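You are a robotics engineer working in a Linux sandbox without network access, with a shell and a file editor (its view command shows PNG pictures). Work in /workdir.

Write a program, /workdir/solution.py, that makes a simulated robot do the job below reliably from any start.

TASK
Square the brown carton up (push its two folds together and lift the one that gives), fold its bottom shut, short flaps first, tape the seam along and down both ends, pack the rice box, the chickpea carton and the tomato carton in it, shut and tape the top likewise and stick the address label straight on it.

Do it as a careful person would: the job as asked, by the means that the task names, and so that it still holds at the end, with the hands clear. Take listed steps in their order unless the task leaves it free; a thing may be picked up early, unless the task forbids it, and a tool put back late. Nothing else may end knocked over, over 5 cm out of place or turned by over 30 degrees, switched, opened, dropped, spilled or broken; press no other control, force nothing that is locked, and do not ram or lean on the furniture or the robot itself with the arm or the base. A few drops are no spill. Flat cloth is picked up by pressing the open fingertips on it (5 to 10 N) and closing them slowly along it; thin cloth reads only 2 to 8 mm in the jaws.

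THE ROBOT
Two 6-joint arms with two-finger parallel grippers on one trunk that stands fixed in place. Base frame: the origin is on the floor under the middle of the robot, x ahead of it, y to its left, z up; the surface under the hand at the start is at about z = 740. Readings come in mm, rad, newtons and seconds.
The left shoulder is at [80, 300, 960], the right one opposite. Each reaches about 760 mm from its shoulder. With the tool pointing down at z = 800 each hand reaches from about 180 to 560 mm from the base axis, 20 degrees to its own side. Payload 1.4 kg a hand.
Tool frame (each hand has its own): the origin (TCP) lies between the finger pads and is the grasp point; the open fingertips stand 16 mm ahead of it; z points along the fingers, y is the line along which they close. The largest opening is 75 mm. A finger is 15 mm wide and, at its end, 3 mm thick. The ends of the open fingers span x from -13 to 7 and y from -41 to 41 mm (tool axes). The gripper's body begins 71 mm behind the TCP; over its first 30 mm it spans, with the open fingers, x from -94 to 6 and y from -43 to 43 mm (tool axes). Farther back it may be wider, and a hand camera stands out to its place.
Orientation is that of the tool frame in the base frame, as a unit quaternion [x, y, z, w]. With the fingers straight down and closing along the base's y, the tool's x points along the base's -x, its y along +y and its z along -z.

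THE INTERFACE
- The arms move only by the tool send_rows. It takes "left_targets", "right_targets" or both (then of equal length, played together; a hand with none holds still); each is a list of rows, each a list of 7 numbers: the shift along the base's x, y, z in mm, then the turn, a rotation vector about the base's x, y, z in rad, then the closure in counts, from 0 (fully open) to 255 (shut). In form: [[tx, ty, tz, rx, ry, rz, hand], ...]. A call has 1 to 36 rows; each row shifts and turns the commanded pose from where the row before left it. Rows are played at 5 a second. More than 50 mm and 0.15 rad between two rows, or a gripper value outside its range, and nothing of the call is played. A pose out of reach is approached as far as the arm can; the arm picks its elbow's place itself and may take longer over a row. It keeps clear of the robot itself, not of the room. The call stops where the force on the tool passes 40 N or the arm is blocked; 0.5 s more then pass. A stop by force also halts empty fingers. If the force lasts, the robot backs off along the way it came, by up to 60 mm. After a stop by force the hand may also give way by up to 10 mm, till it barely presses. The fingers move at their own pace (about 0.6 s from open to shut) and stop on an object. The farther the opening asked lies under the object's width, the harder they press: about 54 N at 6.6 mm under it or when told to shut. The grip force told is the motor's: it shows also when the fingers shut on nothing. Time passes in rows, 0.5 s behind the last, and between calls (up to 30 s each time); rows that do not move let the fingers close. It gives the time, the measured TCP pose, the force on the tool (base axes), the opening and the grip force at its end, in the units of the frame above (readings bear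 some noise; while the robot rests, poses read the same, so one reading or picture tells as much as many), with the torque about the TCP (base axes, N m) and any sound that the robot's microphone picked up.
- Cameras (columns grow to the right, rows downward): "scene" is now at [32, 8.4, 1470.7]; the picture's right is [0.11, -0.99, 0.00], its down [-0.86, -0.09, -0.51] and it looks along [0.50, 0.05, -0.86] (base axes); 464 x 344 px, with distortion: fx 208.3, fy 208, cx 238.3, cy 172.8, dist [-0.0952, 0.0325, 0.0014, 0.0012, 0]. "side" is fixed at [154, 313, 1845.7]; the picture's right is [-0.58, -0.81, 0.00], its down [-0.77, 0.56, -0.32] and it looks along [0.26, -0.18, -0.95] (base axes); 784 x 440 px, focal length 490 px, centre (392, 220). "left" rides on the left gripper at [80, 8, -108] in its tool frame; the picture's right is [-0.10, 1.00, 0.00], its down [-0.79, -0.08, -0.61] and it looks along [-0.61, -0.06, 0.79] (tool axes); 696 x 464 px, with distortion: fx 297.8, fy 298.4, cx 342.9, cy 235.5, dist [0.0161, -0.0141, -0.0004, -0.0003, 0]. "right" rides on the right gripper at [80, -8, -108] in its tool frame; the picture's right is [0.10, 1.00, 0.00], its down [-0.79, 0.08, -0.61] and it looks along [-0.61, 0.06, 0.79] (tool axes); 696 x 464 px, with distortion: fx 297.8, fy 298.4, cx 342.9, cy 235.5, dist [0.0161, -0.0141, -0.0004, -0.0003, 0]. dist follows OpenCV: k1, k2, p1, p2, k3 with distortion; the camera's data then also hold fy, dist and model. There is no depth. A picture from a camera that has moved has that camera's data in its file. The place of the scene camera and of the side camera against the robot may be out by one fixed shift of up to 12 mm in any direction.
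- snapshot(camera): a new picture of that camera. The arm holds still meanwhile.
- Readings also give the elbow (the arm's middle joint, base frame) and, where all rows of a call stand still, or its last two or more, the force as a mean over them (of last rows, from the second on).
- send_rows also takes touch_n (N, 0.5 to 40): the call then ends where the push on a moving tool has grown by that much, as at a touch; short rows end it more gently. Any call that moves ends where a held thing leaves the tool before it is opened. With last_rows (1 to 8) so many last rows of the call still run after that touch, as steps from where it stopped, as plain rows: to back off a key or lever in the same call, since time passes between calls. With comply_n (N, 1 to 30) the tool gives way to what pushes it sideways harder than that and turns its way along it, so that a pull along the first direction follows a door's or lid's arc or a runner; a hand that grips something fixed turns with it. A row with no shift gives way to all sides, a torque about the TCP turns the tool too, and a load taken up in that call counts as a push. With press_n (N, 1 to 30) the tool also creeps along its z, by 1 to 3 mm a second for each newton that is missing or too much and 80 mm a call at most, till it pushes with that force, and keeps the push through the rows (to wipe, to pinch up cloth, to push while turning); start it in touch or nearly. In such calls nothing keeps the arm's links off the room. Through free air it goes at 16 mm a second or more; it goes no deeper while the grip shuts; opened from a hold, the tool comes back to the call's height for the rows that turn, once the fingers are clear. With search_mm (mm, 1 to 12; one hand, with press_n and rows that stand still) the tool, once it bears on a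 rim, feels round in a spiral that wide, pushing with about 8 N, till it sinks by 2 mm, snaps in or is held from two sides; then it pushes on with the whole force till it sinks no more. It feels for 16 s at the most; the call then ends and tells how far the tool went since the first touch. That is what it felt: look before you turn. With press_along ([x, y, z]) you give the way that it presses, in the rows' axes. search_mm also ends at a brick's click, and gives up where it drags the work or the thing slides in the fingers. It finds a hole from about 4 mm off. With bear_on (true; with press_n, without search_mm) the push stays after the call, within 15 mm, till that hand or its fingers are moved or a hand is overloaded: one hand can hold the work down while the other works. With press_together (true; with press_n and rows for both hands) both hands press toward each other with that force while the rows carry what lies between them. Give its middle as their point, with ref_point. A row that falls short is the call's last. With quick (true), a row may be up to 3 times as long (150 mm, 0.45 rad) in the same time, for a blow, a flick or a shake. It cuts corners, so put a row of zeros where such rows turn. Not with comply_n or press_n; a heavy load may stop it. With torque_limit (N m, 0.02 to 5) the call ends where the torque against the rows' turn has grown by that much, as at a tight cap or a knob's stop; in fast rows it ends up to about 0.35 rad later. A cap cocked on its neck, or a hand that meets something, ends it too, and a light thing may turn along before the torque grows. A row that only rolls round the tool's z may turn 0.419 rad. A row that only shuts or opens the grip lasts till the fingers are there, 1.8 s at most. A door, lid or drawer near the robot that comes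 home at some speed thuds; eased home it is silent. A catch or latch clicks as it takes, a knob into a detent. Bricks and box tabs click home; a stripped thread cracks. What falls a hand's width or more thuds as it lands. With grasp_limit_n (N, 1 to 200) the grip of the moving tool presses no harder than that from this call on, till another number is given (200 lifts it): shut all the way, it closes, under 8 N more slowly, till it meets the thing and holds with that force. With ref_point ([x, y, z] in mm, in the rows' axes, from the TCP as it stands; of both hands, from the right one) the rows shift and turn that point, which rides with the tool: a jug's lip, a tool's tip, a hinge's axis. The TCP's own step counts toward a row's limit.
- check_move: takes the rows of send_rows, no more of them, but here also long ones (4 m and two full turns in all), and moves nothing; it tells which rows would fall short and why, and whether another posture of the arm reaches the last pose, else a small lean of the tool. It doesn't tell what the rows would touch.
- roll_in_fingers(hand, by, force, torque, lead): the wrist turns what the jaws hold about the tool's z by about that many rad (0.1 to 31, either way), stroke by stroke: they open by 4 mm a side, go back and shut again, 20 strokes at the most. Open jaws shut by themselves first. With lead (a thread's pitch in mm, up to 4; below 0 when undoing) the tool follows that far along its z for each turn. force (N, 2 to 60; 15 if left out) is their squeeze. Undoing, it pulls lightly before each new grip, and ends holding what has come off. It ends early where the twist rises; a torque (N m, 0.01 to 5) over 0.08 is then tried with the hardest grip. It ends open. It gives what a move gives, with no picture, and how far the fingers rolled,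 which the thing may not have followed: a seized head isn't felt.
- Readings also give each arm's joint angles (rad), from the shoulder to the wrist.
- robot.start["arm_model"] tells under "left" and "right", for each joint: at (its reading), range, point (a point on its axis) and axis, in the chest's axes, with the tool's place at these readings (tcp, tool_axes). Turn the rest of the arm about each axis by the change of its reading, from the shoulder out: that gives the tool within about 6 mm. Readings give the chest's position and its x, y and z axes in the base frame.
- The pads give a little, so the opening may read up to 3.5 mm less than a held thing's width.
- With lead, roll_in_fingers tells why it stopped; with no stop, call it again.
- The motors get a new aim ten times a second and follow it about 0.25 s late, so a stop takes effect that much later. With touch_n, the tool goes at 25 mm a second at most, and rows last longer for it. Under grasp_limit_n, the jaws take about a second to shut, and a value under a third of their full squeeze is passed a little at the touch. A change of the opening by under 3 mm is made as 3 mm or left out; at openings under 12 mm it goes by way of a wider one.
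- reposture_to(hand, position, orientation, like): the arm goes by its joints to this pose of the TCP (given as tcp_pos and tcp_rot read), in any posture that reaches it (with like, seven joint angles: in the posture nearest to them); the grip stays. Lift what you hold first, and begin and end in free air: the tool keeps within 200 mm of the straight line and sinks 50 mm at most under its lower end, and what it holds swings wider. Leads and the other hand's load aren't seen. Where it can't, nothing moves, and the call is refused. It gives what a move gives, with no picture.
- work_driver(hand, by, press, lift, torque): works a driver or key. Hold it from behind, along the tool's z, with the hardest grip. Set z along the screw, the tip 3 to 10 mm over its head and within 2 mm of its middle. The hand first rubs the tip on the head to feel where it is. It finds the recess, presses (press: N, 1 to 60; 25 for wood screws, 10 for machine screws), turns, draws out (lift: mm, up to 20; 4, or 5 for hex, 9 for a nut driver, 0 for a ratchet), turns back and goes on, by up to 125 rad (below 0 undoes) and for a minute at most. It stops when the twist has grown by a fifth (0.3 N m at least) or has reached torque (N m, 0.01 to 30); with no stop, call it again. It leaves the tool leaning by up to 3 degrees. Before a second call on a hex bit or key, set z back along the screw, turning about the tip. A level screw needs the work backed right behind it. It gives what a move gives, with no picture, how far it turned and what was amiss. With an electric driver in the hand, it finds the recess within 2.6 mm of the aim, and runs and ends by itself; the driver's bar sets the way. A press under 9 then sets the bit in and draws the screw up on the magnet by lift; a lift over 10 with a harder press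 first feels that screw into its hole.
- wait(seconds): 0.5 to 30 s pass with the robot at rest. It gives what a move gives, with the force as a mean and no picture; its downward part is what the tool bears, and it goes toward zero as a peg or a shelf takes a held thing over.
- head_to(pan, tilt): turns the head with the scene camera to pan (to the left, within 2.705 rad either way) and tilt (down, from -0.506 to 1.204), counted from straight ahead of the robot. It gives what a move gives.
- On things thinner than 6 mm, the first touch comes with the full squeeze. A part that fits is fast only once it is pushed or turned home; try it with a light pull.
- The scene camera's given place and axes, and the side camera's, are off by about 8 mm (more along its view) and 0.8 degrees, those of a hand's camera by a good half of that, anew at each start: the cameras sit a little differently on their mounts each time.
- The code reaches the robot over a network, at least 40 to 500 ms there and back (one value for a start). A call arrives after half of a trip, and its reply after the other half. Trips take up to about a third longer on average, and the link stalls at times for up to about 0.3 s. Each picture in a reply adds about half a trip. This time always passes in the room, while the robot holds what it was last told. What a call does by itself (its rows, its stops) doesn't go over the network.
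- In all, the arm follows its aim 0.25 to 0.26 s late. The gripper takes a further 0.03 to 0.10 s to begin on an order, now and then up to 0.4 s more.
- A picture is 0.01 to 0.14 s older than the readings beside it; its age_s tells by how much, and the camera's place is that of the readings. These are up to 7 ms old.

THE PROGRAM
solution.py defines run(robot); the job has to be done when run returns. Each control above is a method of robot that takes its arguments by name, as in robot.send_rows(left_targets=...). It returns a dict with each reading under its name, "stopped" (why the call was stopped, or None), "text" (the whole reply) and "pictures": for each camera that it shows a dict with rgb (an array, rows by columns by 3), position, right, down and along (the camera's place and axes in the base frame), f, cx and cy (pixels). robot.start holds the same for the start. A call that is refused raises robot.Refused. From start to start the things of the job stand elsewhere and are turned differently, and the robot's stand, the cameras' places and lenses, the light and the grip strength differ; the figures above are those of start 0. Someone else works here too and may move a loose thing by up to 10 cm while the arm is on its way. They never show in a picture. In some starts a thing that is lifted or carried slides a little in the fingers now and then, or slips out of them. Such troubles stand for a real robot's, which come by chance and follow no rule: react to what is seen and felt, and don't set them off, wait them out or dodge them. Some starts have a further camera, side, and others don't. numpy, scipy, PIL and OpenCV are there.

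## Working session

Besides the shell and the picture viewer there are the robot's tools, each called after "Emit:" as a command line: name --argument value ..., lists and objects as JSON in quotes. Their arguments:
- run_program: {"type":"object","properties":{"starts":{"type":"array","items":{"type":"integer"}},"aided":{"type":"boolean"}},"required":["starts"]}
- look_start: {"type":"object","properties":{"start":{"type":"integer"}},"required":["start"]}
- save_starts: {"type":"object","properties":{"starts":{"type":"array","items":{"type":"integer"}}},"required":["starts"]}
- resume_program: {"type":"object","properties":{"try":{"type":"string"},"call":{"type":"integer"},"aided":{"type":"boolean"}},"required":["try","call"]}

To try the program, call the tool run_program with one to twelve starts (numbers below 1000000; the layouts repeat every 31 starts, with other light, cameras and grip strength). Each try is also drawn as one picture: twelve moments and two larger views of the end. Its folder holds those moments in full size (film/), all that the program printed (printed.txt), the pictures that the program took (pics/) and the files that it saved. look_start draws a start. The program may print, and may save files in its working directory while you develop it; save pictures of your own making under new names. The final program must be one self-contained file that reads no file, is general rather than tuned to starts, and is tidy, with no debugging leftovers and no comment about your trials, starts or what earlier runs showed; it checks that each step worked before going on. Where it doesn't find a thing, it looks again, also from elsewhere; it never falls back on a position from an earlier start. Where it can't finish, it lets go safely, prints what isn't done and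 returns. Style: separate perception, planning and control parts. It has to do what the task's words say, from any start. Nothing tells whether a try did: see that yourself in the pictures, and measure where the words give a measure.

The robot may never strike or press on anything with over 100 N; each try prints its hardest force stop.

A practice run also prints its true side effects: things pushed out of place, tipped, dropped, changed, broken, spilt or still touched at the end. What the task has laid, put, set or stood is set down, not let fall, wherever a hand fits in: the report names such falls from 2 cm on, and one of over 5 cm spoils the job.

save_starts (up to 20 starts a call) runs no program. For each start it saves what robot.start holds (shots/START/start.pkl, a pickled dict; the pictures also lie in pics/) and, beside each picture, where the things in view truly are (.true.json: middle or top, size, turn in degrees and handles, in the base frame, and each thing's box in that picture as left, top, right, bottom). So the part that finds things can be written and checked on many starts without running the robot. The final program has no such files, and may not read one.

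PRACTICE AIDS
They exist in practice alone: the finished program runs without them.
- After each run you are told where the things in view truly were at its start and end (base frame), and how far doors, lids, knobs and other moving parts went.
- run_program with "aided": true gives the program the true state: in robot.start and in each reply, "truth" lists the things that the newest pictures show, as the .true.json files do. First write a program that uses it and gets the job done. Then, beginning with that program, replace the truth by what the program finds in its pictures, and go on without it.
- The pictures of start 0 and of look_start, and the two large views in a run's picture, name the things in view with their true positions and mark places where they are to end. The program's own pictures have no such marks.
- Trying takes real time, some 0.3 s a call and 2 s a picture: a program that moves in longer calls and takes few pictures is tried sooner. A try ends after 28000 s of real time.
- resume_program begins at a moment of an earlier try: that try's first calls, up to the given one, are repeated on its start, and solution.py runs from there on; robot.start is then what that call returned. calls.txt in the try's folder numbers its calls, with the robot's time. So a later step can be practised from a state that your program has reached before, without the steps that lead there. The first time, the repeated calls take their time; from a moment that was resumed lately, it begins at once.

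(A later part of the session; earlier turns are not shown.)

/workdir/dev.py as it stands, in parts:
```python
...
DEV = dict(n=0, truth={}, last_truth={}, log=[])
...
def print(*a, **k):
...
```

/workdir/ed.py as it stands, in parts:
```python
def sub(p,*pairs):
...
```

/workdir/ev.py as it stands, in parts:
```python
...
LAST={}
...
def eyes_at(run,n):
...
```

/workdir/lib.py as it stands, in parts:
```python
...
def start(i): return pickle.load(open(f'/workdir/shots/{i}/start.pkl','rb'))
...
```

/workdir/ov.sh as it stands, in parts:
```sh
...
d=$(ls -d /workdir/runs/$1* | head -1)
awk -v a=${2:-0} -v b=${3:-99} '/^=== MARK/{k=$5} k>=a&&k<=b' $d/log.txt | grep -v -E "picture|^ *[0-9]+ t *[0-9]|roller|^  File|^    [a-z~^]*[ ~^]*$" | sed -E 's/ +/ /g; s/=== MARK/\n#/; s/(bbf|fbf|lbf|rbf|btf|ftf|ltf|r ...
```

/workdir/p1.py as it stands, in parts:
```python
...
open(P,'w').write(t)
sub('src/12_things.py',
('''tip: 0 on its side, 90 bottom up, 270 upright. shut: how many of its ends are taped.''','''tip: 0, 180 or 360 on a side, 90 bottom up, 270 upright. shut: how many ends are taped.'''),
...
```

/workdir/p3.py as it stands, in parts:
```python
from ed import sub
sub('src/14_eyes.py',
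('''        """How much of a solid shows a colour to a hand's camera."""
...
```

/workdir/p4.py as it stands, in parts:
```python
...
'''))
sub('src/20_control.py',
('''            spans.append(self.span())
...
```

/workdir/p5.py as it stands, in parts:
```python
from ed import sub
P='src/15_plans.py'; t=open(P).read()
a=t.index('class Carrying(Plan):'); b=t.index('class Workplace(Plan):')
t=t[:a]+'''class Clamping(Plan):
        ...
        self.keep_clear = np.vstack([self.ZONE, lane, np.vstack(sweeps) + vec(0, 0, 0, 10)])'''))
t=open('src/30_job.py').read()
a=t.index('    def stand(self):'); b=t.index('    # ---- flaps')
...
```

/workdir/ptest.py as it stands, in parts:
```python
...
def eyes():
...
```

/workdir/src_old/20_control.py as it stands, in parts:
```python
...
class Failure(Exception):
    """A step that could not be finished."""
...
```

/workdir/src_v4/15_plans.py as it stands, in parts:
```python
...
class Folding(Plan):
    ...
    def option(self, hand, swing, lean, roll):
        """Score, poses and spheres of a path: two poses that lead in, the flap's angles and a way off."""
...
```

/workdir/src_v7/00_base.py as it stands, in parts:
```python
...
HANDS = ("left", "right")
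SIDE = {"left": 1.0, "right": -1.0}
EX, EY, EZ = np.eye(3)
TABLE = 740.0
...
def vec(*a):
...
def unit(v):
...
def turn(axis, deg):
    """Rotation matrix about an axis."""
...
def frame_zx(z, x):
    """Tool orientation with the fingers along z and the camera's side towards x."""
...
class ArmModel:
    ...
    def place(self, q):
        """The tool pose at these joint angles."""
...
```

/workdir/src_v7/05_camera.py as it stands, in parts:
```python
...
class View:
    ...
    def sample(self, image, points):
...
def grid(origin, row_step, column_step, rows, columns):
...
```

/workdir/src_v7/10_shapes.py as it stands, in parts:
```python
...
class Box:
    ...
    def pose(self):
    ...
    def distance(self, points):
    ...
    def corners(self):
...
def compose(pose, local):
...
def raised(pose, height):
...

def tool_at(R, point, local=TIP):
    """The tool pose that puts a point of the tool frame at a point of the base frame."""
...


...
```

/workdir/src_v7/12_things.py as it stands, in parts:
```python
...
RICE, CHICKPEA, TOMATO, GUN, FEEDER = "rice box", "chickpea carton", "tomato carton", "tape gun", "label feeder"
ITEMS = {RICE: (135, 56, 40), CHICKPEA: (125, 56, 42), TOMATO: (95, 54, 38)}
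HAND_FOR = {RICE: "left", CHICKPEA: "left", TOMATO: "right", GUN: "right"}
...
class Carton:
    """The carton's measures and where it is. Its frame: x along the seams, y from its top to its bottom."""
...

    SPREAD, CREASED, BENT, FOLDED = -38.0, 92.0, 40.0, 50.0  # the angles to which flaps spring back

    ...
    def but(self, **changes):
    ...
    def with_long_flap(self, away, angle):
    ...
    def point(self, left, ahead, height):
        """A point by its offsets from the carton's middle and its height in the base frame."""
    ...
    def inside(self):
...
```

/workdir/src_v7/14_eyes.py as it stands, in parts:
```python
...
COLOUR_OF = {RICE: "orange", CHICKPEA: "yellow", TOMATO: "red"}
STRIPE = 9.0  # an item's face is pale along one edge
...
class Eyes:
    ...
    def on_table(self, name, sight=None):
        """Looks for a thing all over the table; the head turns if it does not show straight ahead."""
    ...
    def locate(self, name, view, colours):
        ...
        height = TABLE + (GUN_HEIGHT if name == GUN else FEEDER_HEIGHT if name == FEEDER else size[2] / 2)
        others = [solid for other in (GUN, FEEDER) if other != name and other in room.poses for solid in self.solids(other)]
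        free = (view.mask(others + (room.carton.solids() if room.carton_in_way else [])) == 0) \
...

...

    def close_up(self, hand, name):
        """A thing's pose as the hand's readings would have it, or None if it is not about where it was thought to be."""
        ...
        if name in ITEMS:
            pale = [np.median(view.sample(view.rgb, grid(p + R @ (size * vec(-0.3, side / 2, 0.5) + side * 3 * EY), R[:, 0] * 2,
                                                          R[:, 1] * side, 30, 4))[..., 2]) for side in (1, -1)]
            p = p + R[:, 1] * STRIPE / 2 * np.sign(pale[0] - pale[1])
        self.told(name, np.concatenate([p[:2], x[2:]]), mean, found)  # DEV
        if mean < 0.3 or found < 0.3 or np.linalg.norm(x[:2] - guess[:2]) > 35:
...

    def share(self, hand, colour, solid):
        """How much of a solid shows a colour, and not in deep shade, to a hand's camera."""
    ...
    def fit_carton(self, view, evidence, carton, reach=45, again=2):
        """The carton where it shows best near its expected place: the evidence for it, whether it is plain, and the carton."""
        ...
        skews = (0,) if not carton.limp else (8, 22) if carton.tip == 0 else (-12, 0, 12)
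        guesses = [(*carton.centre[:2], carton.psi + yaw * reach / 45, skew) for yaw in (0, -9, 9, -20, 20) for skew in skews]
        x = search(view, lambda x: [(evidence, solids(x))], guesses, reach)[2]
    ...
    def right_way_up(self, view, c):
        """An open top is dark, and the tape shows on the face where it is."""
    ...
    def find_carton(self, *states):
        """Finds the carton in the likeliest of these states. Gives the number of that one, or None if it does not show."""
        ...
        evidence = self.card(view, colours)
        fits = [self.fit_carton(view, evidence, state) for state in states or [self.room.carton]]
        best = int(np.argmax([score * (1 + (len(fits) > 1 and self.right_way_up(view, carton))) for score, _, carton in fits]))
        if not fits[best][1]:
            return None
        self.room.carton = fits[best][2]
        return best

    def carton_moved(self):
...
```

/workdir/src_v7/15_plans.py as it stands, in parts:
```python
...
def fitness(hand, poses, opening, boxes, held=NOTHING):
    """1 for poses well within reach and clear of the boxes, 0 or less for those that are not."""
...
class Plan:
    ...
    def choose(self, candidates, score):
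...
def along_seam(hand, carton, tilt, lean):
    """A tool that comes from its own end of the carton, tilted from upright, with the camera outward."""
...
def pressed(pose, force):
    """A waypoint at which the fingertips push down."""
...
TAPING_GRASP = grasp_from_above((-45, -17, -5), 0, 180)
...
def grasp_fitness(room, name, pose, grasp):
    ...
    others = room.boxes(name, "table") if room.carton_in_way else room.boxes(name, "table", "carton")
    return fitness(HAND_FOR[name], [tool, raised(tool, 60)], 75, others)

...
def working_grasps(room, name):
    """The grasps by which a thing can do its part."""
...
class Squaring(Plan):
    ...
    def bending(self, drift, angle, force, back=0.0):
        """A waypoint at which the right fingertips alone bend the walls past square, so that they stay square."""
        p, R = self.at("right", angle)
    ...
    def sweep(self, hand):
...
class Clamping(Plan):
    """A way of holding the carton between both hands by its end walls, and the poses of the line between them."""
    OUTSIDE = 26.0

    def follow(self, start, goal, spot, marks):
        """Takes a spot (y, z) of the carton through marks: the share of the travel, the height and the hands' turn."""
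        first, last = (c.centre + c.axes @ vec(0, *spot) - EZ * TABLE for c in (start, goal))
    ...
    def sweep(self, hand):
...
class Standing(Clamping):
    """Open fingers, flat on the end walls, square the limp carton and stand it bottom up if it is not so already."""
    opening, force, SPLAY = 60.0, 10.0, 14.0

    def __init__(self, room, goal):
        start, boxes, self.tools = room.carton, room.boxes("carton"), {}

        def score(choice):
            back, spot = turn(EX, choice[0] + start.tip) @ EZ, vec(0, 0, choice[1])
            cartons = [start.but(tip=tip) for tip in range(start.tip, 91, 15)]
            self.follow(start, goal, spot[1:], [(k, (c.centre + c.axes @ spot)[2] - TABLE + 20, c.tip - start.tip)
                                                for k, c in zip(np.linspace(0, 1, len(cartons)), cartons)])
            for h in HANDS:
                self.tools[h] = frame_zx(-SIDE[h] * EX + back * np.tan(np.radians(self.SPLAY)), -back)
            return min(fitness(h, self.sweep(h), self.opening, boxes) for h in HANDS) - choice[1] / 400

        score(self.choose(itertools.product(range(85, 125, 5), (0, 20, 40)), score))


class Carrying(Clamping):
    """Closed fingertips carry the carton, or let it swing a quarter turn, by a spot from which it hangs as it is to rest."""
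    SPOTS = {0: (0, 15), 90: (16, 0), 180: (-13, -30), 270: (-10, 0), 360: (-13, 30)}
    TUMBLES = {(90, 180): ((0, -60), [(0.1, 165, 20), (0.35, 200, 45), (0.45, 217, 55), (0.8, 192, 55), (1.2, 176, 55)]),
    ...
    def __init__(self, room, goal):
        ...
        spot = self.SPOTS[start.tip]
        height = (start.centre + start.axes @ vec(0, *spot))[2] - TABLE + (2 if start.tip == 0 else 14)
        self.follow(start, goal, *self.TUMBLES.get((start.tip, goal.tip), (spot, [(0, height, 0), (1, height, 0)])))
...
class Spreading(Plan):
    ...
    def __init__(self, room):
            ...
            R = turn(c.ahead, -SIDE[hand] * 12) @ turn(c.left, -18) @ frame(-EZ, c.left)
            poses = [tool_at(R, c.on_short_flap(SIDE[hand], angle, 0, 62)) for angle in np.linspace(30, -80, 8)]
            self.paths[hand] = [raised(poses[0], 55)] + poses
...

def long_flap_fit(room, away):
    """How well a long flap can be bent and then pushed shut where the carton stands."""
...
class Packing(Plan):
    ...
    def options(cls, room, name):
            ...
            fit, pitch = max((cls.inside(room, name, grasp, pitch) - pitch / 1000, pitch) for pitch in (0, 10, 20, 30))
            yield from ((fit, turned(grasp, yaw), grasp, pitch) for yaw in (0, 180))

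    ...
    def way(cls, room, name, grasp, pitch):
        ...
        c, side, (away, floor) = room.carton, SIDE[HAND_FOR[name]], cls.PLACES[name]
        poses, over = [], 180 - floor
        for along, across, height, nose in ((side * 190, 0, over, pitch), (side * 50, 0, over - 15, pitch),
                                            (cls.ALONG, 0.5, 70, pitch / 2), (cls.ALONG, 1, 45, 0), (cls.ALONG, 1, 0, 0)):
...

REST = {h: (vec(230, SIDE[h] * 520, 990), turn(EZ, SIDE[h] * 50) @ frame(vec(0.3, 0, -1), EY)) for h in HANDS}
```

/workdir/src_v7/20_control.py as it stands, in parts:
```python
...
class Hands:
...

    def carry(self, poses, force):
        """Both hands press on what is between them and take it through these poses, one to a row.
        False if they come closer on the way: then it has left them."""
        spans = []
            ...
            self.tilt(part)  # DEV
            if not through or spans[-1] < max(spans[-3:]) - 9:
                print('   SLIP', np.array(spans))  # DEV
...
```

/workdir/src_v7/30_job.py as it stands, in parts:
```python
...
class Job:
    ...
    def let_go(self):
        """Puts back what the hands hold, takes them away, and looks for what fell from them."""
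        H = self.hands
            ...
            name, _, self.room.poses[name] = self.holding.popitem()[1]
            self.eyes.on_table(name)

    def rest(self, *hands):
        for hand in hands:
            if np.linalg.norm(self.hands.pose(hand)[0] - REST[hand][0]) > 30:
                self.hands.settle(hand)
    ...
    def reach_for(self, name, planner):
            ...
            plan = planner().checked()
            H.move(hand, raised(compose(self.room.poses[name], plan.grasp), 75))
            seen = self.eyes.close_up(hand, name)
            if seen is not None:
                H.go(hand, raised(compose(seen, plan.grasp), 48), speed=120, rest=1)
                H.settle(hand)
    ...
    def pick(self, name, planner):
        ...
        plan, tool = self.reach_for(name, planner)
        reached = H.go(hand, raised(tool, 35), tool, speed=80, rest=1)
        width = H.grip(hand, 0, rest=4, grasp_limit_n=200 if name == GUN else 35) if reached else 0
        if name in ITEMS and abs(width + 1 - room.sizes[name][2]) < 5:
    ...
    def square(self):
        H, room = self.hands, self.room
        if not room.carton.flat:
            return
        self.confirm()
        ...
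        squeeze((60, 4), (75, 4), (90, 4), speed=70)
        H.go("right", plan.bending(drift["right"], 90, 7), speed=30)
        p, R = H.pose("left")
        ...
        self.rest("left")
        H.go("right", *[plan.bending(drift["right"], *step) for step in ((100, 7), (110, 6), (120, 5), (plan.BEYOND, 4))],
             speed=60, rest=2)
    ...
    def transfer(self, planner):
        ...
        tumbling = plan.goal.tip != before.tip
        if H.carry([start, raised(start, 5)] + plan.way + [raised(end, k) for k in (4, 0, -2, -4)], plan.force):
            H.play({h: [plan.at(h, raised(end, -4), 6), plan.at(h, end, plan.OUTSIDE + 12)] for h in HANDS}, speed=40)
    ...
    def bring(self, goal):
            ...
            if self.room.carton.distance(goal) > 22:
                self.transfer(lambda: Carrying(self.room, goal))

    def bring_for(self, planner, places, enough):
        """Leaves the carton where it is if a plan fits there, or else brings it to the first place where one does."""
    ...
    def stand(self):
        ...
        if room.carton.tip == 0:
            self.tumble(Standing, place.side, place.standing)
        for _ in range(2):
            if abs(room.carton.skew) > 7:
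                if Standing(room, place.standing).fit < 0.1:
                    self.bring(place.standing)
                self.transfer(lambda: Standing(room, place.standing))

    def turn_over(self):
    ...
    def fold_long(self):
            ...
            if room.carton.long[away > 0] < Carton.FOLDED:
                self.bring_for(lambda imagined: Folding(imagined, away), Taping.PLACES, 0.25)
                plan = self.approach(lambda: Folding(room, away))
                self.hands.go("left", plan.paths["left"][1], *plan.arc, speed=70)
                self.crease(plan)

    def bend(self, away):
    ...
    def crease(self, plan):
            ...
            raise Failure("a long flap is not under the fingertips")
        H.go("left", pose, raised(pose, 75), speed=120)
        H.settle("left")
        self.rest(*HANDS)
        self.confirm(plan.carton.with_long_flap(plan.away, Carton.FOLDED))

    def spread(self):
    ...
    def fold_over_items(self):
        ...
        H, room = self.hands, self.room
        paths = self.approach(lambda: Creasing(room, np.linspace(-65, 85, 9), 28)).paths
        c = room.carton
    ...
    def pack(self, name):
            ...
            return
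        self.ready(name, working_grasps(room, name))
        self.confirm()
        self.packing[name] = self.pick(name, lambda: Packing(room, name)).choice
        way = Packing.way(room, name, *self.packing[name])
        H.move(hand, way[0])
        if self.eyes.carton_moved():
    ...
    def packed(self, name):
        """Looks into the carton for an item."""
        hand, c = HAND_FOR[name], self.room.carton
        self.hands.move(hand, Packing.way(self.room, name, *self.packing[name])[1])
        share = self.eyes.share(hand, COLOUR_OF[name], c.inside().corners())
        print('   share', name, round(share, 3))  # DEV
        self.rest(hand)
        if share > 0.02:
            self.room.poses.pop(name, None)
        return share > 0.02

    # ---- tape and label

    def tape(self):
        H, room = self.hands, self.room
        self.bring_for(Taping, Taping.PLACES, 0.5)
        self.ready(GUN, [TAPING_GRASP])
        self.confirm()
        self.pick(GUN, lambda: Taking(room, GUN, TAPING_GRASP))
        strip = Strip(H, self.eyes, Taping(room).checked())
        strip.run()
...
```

```bash
cd /workdir; cat > /tmp/e1.py <<'E'
exec(open('/workdir/ed.py').read())
sub('src/10_shapes.py', ('''def tool_at(''', '''def drawn_back(pose, height):
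    """A tool pose moved back along the fingers till it is so much higher."""
    return pose[0] + pose[1][:, 2] * height / pose[1][2, 2], pose[1]


def tool_at('''))
sub('src/12_things.py', ('SPREAD, CREASED, BENT, FOLDED = -38.0', 'SPREAD, CREASED, BENT, FOLDED = -48.0'))
sub('src/15_plans.py',
 ('[tool, raised(tool, 60)], 75, others)', '[tool, raised(tool, 60), drawn_back(tool, 60)], 75, others)'),
 ('REST = {h: (vec(230, SIDE[h] * 520, 990), turn(EZ, SIDE[h] * 50) @', 'REST = {h: (vec(135, SIDE[h] * 565, 990), turn(EZ, SIDE[h] * 74) @'),
 ('''"""A waypoint at which the right fingertips alone bend the walls past square, so that they stay square."""''',
  '''"""A waypoint at which the right fingertips bend the walls past square, so that they stay square."""'''),
 ('''    OUTSIDE = 26.0

    def follow''', '''    OUTSIDE = 26.0
    SLACK = 9.0  # the hands come no closer than by this while they hold it

    def follow'''),
 ('''    """Open fingers, flat on the end walls, square the limp carton and stand it bottom up if it is not so already."""
    opening, force, SPLAY = 60.0, 10.0, 14.0

    def __init__(self, room, goal):
        start, boxes, self.tools = room.carton, room.boxes("carton"), {}

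        def score(choice):
            back, spot = turn(EX, choice[0] + start.tip) @ EZ, vec(0, 0, choice[1])
            cartons = [start.but(tip=tip) for tip in range(start.tip, 91, 15)]
            self.follow(start, goal, spot[1:], [(k, (c.centre + c.axes @ spot)[2] - TABLE + 20, c.tip - start.tip)
                                                for k, c in zip(np.linspace(0, 1, len(cartons)), cartons)])
            for h in HANDS:
                self.tools[h] = frame_zx(-SIDE[h] * EX + back * np.tan(np.radians(self.SPLAY)), -back)
            return min(fitness(h, self.sweep(h), self.opening, boxes) for h in HANDS) - choice[1] / 400

        score(self.choose(itertools.product(range(85, 125, 5), (0, 20, 40)), score))
''', '''    """Open fingers, flat on the end walls, keep the limp carton square while they carry it or stand it bottom up."""
    opening, force, SLACK = 60.0, 10.0, 17.0

    def __init__(self, room, goal):
        start, boxes, self.tools = room.carton, room.boxes("carton"), {}
        cartons = [start.but(tip=tip) for tip in np.linspace(start.tip, goal.tip, 7 if goal.tip > start.tip else 2)]

        def score(choice):
            pitch, spot, splay = choice[0], vec(0, 0, choice[1]), choice[2]
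            back = turn(EX, pitch + start.tip) @ EZ
            self.follow(start, goal, spot[1:], [(k, (c.centre + c.axes @ spot)[2] - TABLE + 20, c.tip - start.tip)
                                                for k, c in zip(np.linspace(0, 1, len(cartons)), cartons)])
            for h in HANDS:
                self.tools[h] = frame_zx(-SIDE[h] * EX + back * np.tan(np.radians(splay)), -back)
            return min(min(0.5, fitness(h, self.sweep(h), self.opening, boxes)) for h in HANDS) - spot[2] / 400 - (splay - 14) / 100

        score(self.choose(itertools.product(range(85, 125, 5), (0, 20, 40), (14,)) if goal.tip > start.tip else
                          itertools.product(range(90, 130, 10), (0,), (14, 20, 26, 32)), score))
'''),
 ('''    SPOTS = {0: (0, 15), 90: (16, 0),''', '''    SPOTS = {90: (16, 0),'''),
 ('''- TABLE + (2 if start.tip == 0 else 14)''', '''- TABLE + 14'''),
 ('''np.linspace(30, -80, 8)]''', '''np.linspace(30, -102, 9)]'''),
 ('''def long_flap_fit(room, away):''', '''class HeldFolding(Folding):
    """The same for the far flap of the empty carton, which would slide: the right fingertips press the near flap down."""

    def __init__(self, room):
        c, boxes = room.carton, room.boxes("carton")

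        def path(choice):
            return [tool_at(along_seam("right", c, *choice), c.point(-55, -42, c.rim + height)) for height in (90, 45, 20, 0)]

        down = path(self.choose(itertools.product((25, 35, 45), (0, 10, 20)), lambda choice: min(0.8, fitness(
            "right", path(choice), 0, boxes)) - abs(choice[0] - 35) / 200 + choice[1] / 500))
        super().__init__(room, 1, holding=down[-1])
        self.paths["right"] = down


def long_flap_fit(room, away):'''),
 ('''        poses, over = [], 180 - floor
''', '''        poses, over = [], 188 - floor
'''),
 ('''            yield from ((fit, turned(grasp, yaw), grasp, pitch) for yaw in (0, 180))''',
  '''            yield from ((fit - abs(back) / 100, turned(grasp, yaw), grasp, pitch) for yaw in (0, 180))'''),
)
sub('src/20_control.py',
 ('def carry(self, poses, force):', 'def carry(self, poses, force, slack):'),
 ('''        False if they come closer on the way: then it has left them."""''', '''        False if they come closer by the slack: then it has left them."""'''),
 ('max(spans[-3:]) - 9:', 'max(spans[-3:]) - slack:'))
sub('src/14_eyes.py',
 ('''for other in (GUN, FEEDER) if other != name and other in room.poses for solid''', '''for other in room.poses if other != name and (name == GUN or other not in ITEMS) for solid'''),
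 ('''carton.psi + yaw * reach / 45, skew)''', '''carton.psi + yaw * bool(reach), skew)'''),
 ('''        fits = [self.fit_carton(view, evidence, state) for state in states or [self.room.carton]]
        best = int(np.argmax([score * (1 + (len(fits) > 1 and self.right_way_up(view, carton))) for score, _, carton in fits]))
        if not fits[best][1]:
            return None
        self.room.carton = fits[best][2]
        return best
''', '''        for reach in (45, 130):
            fits = [self.fit_carton(view, evidence, state, reach) for state in states or [self.room.carton]]
            best = int(np.argmax([score * (1 + (len(fits) > 1 and self.right_way_up(view, c))) for score, _, c in fits]))
            if fits[best][1]:
                self.room.carton = fits[best][2]
                return best
        return None
'''),
 ('''            pale = [np.median(view.sample(view.rgb, grid(p + R @ (size * vec(-0.3, side / 2, 0.5) + side * 3 * EY), R[:, 0] * 2,
                                                          R[:, 1] * side, 30, 4))[..., 2]) for side in (1, -1)]
            p = p + R[:, 1] * STRIPE / 2 * np.sign(pale[0] - pale[1])
''', '''            bands = [np.median(view.sample(view.rgb[..., 1], grid(p + R @ (size * vec(-0.3, side / 2, 0.5)), R[:, 0] * 2,
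                                                                  R[:, 1] * side, 30, 19)), 0) for side in (1, -1)]
            pale = [np.mean(band[1:6]) - np.mean(band[12:]) for band in bands]
            p = p + R[:, 1] * STRIPE / 2 * np.sign(pale[0] - pale[1])
'''))
sub('src/30_job.py',
 ('H.move(hand, raised(compose(self.room.poses[name], plan.grasp), 75))', 'H.move(hand, drawn_back(compose(self.room.poses[name], plan.grasp), 75))'),
 ('H.go(hand, raised(compose(seen, plan.grasp), 48), speed=120, rest=1)', 'H.go(hand, drawn_back(compose(seen, plan.grasp), 48), speed=120, rest=1)'),
 ('reached = H.go(hand, raised(tool, 35), tool,', 'reached = H.go(hand, drawn_back(tool, 35), tool,'),
 ('grasp_limit_n=200 if name == GUN else 35)', 'grasp_limit_n=200 if name == GUN else 45)'),
 ('''H.go("right", plan.bending(drift["right"], 90, 7), speed=30)''', '''H.go("right", plan.bending(drift["right"], 90, 7), plan.bending(drift["right"], 104, 8), speed=30)'''),
 ('''((100, 7), (110, 6), (120, 5), (plan.BEYOND, 4))''', '''((112, 7), (120, 6), (plan.BEYOND, 4))'''),
 ('''for k in (4, 0, -2, -4)], plan.force):''', '''for k in (4, 0, -2, -4)], plan.force, plan.SLACK):'''),
 ('''self.transfer(lambda: Carrying(self.room, goal))

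    def bring_for''', '''self.transfer(lambda: (Standing if goal.limp else Carrying)(self.room, goal))

    def bring_for'''),
 ('''            self.tumble(Standing, place.side, place.standing)
        for _ in range(2):
            if abs(room.carton.skew) > 7:
                if Standing(room, place.standing).fit < 0.1:
                    self.bring(place.standing)
                self.transfer(lambda: Standing(room, place.standing))
''', '''            self.tumble(Standing, place.side, place.standing)
'''),
 ('''        H, room = self.hands, self.room
        paths = self.approach(lambda: Creasing(room, np.linspace(-22, 152, 11))).paths
''', '''        H, room, angles = self.hands, self.room, np.linspace(-22, 152, 11)
        for _ in range(2):
            if abs(room.carton.skew) > 7 or Creasing(room, angles).fit < 0.1:
                self.transfer(lambda: Standing(room, self.workplace.standing))
        paths = self.approach(lambda: Creasing(room, angles)).paths
'''),
 ('''                self.bring_for(lambda imagined: Folding(imagined, away), Taping.PLACES, 0.25)
                plan = self.approach(lambda: Folding(room, away))
                self.hands.go("left", plan.paths["left"][1], *plan.arc, speed=70)
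                self.crease(plan)
''', '''                self.fold(HeldFolding if away > 0 and room.carton.tip == 90 else lambda r: Folding(r, away))

    def fold(self, planner):
        H = self.hands
        self.bring_for(planner, Taping.PLACES, 0.25)
        plan = self.approach(lambda: planner(self.room))
        if "right" in plan.paths:
            down = plan.paths["right"]
            H.go("right", down[1], pressed(down[2], 4), speed=60)
            H.bear("right", down[3], 10)
        H.go("left", plan.paths["left"][1], *plan.arc, speed=70)
        self.crease(plan)
'''),
 ('''        H.go("left", pose, raised(pose, 75), speed=120)
        H.settle("left")
        self.rest(*HANDS)
        self.confirm(plan.carton.with_long_flap(plan.away, Carton.FOLDED))
''', '''        H.play({hand: [H.goal[hand], raised(H.goal[hand], 80)] for hand in plan.paths}, speed=120)
        H.settle(*plan.paths)
        self.rest(*HANDS)
        self.confirm(plan.carton.with_long_flap(plan.away, Carton.FOLDED))
        if self.room.carton.distance(plan.carton) > 45:
            self.room.carton = self.room.carton.with_long_flap(plan.away, Carton.BENT)
            raise Failure("the carton has slid from under the fingertips")
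'''),
 ('Creasing(room, np.linspace(-65, 85, 9), 28)', 'Creasing(room, np.linspace(-76, 85, 10), 28)'),
 ('''        self.ready(name, working_grasps(room, name))
        self.confirm()
''', '''        self.ready(name, working_grasps(room, name))
        self.confirm()
        if max(option[0] for option in Packing.options(room, name)) < 0.2:
            self.bring_for(Filling, Filling.PLACES, 0.6)
'''),
 ('''        hand, c = HAND_FOR[name], self.room.carton
        self.hands.move(hand, Packing.way(self.room, name, *self.packing[name])[1])
        share = self.eyes.share(hand, COLOUR_OF[name], c.inside().corners())
        print('   share', name, round(share, 3))  # DEV
        self.rest(hand)
        if share > 0.02:
            self.room.poses.pop(name, None)
        return share > 0.02
''', '''        hand, c = HAND_FOR[name], self.room.carton
        self.hands.move(hand, Packing.way(self.room, name, *self.packing[name])[1])
        share = self.eyes.share(hand, COLOUR_OF[name], c.inside().corners())
        print('   share', name, round(share, 3))  # DEV
        self.rest(hand)
        self.confirm()
        if share < 0.02 or self.room.carton.distance(c) > 40:
            return False
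        self.room.poses.pop(name, None)
        return True
'''),
 ('''        self.bring_for(Taping, Taping.PLACES, 0.5)
        self.ready(GUN, [TAPING_GRASP])
        self.confirm()
''', '''        self.ready(GUN, [TAPING_GRASP])
        self.confirm()
        self.bring_for(Taping, Taping.PLACES, 0.5)
'''),
)
E
cat ed.py; python3 /tmp/e1.py && ./mk.sh && cat dryall.sh && cat dry.py | head -70
```

```text
def sub(p,*pairs):
    s=open(p).read()
    for a,b in pairs:
        assert s.count(a)==1,(p,a,s.count(a))
        s=s.replace(a,b)
    open(p,'w').write(s)
#!/bin/bash
cd /workdir
one(){ OMP_NUM_THREADS=1 OPENBLAS_NUM_THREADS=1 python3 dry.py $1 > /tmp/dryout_$1.txt 2>&1; }
export -f one
echo ${@:-$(seq 0 30)} | tr ' ' '\n' | xargs -P2 -I{} bash -c 'one {}'
for i in ${@:-$(seq 0 30)}; do python3 - $i <<'P'
import sys,re
t=open('/tmp/dryout_%s.txt'%sys.argv[1]).read()
low=[f'{a}{b}' for a,b in re.findall(r'plan (\w+) (-?[\d.]+)',t) if float(b)<0.4]
last=re.findall(r'step (\d+)',t)
print(sys.argv[1],'step',last[-1:] ,re.findall(r'edge (\d+)',t),re.findall(r'workplace (\[.*?\])',t),'moves',t.count('Moving'),low,re.findall(r'!!! (\w+\(.*\))\n',t)[:1] or (t[-200:] if '!!!' in t or 'Error' in t else ''),[l[:70] for l in t.split('\n') if re.match(r'\d+ \{',l) and not re.match(r"\d+ \{'(left|right) table': \(-[0-9],",l) and 'REACH\': ((0.0' not in l and '((-0.01), 1,' not in l and '((-0.02), 1,' not in l])
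P
done
# kinematic dry run of solution.py
import sys,os,pickle,json,glob,numpy as np
src=open('/workdir/solution.py').read()
D='/tmp/dry'+sys.argv[1]; os.makedirs(D,exist_ok=True); os.chdir(D)
G={'__name__':'sol'}; exec(compile(src,'solution.py','exec'),G)
Rot=G['Rot']; Box=G['Box']; turn=G['turn']; EZ=G['EZ']; vec=G['vec']
def truth(i):
    T={}
    for f in glob.glob(f'/workdir/shots/{i}/pics/*.true.json'):
        for t in json.load(open(f))['things']: T[t['name']]=t
    return T
class Fake:
    class Refused(Exception): pass
    def __init__(s,i,state=None):
        s.start=pickle.load(open(f'/workdir/shots/{i}/start.pkl','rb')); s.T=truth(i); s.start['truth']=list(s.T.values())
        if 'red tape gun' not in s.T or 'brown carton' not in s.T:
            o=truth(20 if i!=29 else i)
            if 'red tape gun' not in s.T: s.T['red tape gun']=dict(o['red tape gun'],centre=[520,-260,769.]); s.start['truth']=list(s.T.values())
        if state: s.start.update(state)
        for o in os.environ.get('OBS','').split():
            n,v=o.split(':'); v=[float(x) for x in v.split(',')]
            for k,t in s.T.items():
                if n in k: t['centre'][:2]=v[:2]; t['yaw']=v[2]
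        s.o={k:v for k,v in s.start.items() if k not in('pictures',)}; s.n=0; s.floor={}
        s.M={h:G['ArmModel'](h) for h in G['HANDS']}; T=s.T
        s.obs={n[:4]:Box(T[n]['centre'],T[n]['size'],T[n]['yaw']) for n in('rice box','chickpea carton','tomato carton')}
        l=T['address label']; Rl=turn(EZ,l['yaw']); s.obs['feeder']=Box(np.array(l['centre'])+Rl[:,1]*26-EZ*38,[120,118,75],l['yaw'])
        if 'red tape gun' in T:
            g=T['red tape gun']; Rg=turn(EZ,g['yaw']); gc=np.array(g['centre'])
            s.obs['roll']=Box(gc+Rg@vec(36,7.5,0),[100,100,58],Rg); s.obs['handle']=Box(gc+Rg@vec(-89,-17,0),[128,24,36],Rg)
        s.obs['table']=Box([800,0,640],[1100,2000,200],0); s.obs['beam']=Box([0,0,835],[260,900,80],0)
    def pose(s,h): return np.array(s.o[h+'_tcp_pos']),Rot.from_quat(s.o[h+'_tcp_rot']).as_matrix()
    def send_rows(s,left_targets=None,right_targets=None,**k):
        s.n+=1; rows={h:r for h,r in(('left',left_targets),('right',right_targets)) if r}; worst={}; s.o['stopped']=None; s.o['text']=''
        for i in range(len(next(iter(rows.values())))):
            sp={}
            for h in G['HANDS']:
                p,R=s.pose(h)
                if h in rows:
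                    r=rows[h][i]; assert np.linalg.norm(r[:3])<=50 and np.linalg.norm(r[3:6])<=0.15 or k.get('quick')
                    r=np.array(r); ref=s.pose('right')[0]+k['ref_point'] if 'ref_point' in k and i==0 and h=='left' else locals().get('ref')
                    if 'ref_point' in k: p=ref+Rot.from_rotvec(r[3:6]).as_matrix()@(p-ref); ref=ref+(r[:3] if h=='right' else 0)
                    p=p+r[:3]; R=Rot.from_rotvec(r[3:6]).as_matrix()@R
                    want=75*(1-r[6]/255)
                    if 'grasp_limit_n' in k: s.floor[h]=s.width if i==0 else s.floor[h]; s.width=0
                    elif want>0: s.floor[h]=0
                    s.o[h+'_opening']=max(want,s.floor.get(h,0))
                sp[h]=G['spheres_at'](h,[(p,R)],s.o[h+'_opening'])[0]
                if h in rows:
                    low=np.min(sp[h][:,2]-sp[h][:,3])-740
                    if 'touch_n' in k and low<0 and r[2]<0: p=p-EZ*low; s.o['stopped']='touch'; sp[h]=G['spheres_at'](h,[(p,R)],s.o[h+'_opening'])[0]
                    s.o[h+'_tcp_pos']=list(p); s.o[h+'_tcp_rot']=list(Rot.from_matrix(R).as_quat())
                    q,m=s.M[h].solve(p,R)
                    if m<0.03 and m<worst.get(h+' REACH',(9,))[0]: worst[h+' REACH']=(round(m,2),i,np.round(q,2).tolist(),np.round(p).tolist())
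                    for n,b in list(s.obs.items())[3:4]+list(s.obs.items())[-2:]:
                        c=G['clearance'](sp[h],[b])
                        if c<(-1 if n=='table' else 5) and c<worst.get(h+' '+n,(99,))[0]: worst[h+' '+n]=(round(c),i)
            g=G['gap_between'](sp['left'],sp['right'])
            if g<15 and g<worst.get('hands',(99,))[0]: worst['hands']=(round(g),i)
            if s.o['stopped']: break
        s.o['clock']+=0.2*i+0.7
        if worst: print(s.n,str(worst).replace('np.float64',''))
        return dict(s.o)
    def snapshot(s,camera):
        s.n+=1; return dict(truth=list(s.T.values()),pictures={camera:s.start['pictures'][camera]},text='',stopped=None)
    def __getattr__(s,n):
        def f(**k): s.n+=1; return dict(s.o)
        return f
state=None
if len(sys.argv)>3:
```

```bash
cd /workdir; cat > /tmp/e1.py <<'E'
exec(open('/workdir/ed.py').read())
sub('src/30_job.py',
 ('''        self.ready(GUN, [TAPING_GRASP])
        self.confirm()
        self.bring_for(Taping, Taping.PLACES, 0.5)
''','''        self.bring_for(Taping, Taping.PLACES, 0.5)
        self.ready(GUN, [TAPING_GRASP])
        self.confirm()
'''),
 ('''            self.eyes.on_table(name)

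    def rest''','''            self.eyes.on_table(name)
        if self.workplace:
            self.eyes.find_carton()

    def rest'''),
 ('''"""Puts back what the hands hold, takes them away, and looks for what fell from them."""''','''"""Puts back what the hands hold, takes them away, and looks for what fell from them and for the carton."""'''))
E
python3 /tmp/e1.py && ./mk.sh && time ./dryall.sh
```

```text
0 step ['16'] ['235'] ['[380. -25.  90.]'] moves 4 []  []
1 step ['16'] ['228'] ['[380. -25.  90.]'] moves 3 []  []
2 step ['16'] ['284'] ['[472. -25.  90.]'] moves 3 []  []
3 step ['16'] ['332'] ['[472. -25.  90.]'] moves 5 []  []
4 step ['16'] ['288'] ['[420. -25.  90.]'] moves 4 []  []
5 step ['16'] ['276'] ['[472. -25.  90.]'] moves 3 []  []
6 step ['16'] ['320'] ['[472. -25.  90.]'] moves 4 []  []
7 step ['16'] ['280'] ['[420. -25.  90.]'] moves 4 []  []
8 step ['16'] ['324'] ['[472. -25.  90.]'] moves 5 []  []
9 step ['16'] ['300'] ['[472. -25.  90.]'] moves 3 []  []
10 step ['16'] ['228'] ['[380. -25.  90.]'] moves 5 []  []
11 step ['16'] ['268'] ['[472. -25.  90.]'] moves 3 []  []
12 step ['16'] ['296'] ['[440. -25.  90.]'] moves 4 []  []
13 step ['1'] ['378'] ['[472. -25.  90.]'] moves 2 [] ["Failure('no free place for the tomato carton')"] []
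14 step ['16'] ['276'] ['[380. -25.  90.]'] moves 4 []  []
15 step ['16'] ['284'] ['[472. -25.  90.]'] moves 4 []  []
16 step ['16'] ['228'] ['[420. -25.  90.]'] moves 3 []  []
17 step ['16'] ['270'] ['[472. -25.  90.]'] moves 4 []  []
18 step ['16'] ['288'] ['[382.2   0.1  95. ]'] moves 4 ['Moving0.39', 'Carrying0.11', 'Carrying0.11']  ["230 {'left feeder': (2, 1)}", "231 {'left feeder': (2, 5)}", "308 {'left feeder': (2, 20)}", "310 {'left feeder': (2, 0)}"]
19 step ['16'] ['272'] ['[420. -25.  90.]'] moves 4 []  []
20 step ['16'] ['268'] ['[472. -25.  90.]'] moves 3 []  []
21 step ['16'] ['268'] ['[472. -25.  90.]'] moves 4 ['Moving0.06']  []
22 step ['16'] ['336'] ['[472. -25.  90.]'] moves 6 ['Moving0.33']  []
23 step ['16'] ['304'] ['[472. -25.  90.]'] moves 4 []  []
24 step ['16'] ['270'] ['[472. -25.  90.]'] moves 4 []  []
25 step ['16'] ['240'] ['[382.2   0.1  95. ]'] moves 4 ['Bending0.35']  []
26 step ['16'] ['232'] ['[400. -25.  90.]'] moves 3 []  []
27 step ['16'] ['276'] ['[420. -25.  90.]'] moves 5 []  []
28 step ['16'] ['328'] ['[472. -25.  90.]'] moves 4 []  []
29 step ['16'] ['328'] ['[472. -25.  90.]'] moves 4 []  []
30 step ['16'] ['284'] ['[472. -25.  90.]'] moves 4 []  []
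real	7m14.928s
user	13m31.890s
sys	0m21.838s
```

```bash
cd /workdir; cat > /tmp/t4.py <<'E'
exec(open('/workdir/ev.py').read())
import re,textwrap
def variant(path):
    src=open(path).read(); b=textwrap.dedent(src[src.index('    def close_up'):src.index('    def share')])
    ns=dict(globals()); exec(b,ns); return ns['close_up']
V0,V1=variant('/workdir/src_v7/14_eyes.py'),variant('/workdir/src/14_eyes.py')
rows=[]
for run in sorted(glob.glob('/workdir/runs/0[67]*')):
    r=os.path.basename(run)
    if r<'060': continue
    try: L=open(run+'/log.txt').read()
    except: continue
    for n,hand,nm in re.findall(r'(\d+) picture (left|right)\n   saw (rice|chic|toma)',L):
        try: E,d=eyes_at(r,int(n))
        except Exception as e: continue
        name={'rice':RICE,'chic':CHICKPEA,'toma':TOMATO}[nm]; t=d['truth'].get(name)
        if not t or hand not in getattr(E,'mounts',{}) or hand not in E.greys: continue
        if np.linalg.norm(E.room.poses[name][0]-t['centre'])>30: continue
        R=Rot.from_quat(d['read'][hand+'_tcp_rot']).as_matrix(); f=unit(-R[:,0]*vec(1,1,0)); s=np.cross(EZ,f); out=[]
        for F in (V0,V1):
            F(E,hand,name); e=vec(*LAST['x'][:2],LAST['x'][3])-t['centre']; out+=[e@f,e@s,e[2],LAST['a'][1]*100]
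        rows.append((r,int(n),nm,out))
A=np.array([o for *_,o in rows]); print(len(A)); print('mean',A.mean(0)); print('sd',A.std(0)); print('max',np.abs(A).max(0))
for r in rows:
    if abs(r[3][1]-r[3][5])>3: print(r[:3],np.array(r[3]))
E
python3 /tmp/t4.py
```

```text
137
mean [ 3.9 -1.2  0.8 92.7  3.9 -1.3  0.8 92.7]
sd [5.8 3.5 2.9 7.9 5.8 3.4 2.9 7.9]
max [ 22.9  10.7   8.9 100.   22.9  10.7   8.9 100. ]
('076_start203', 327, 'rice') [18.9  9.5 -3.5 63.4 18.9  0.5 -3.5 63.4]
```

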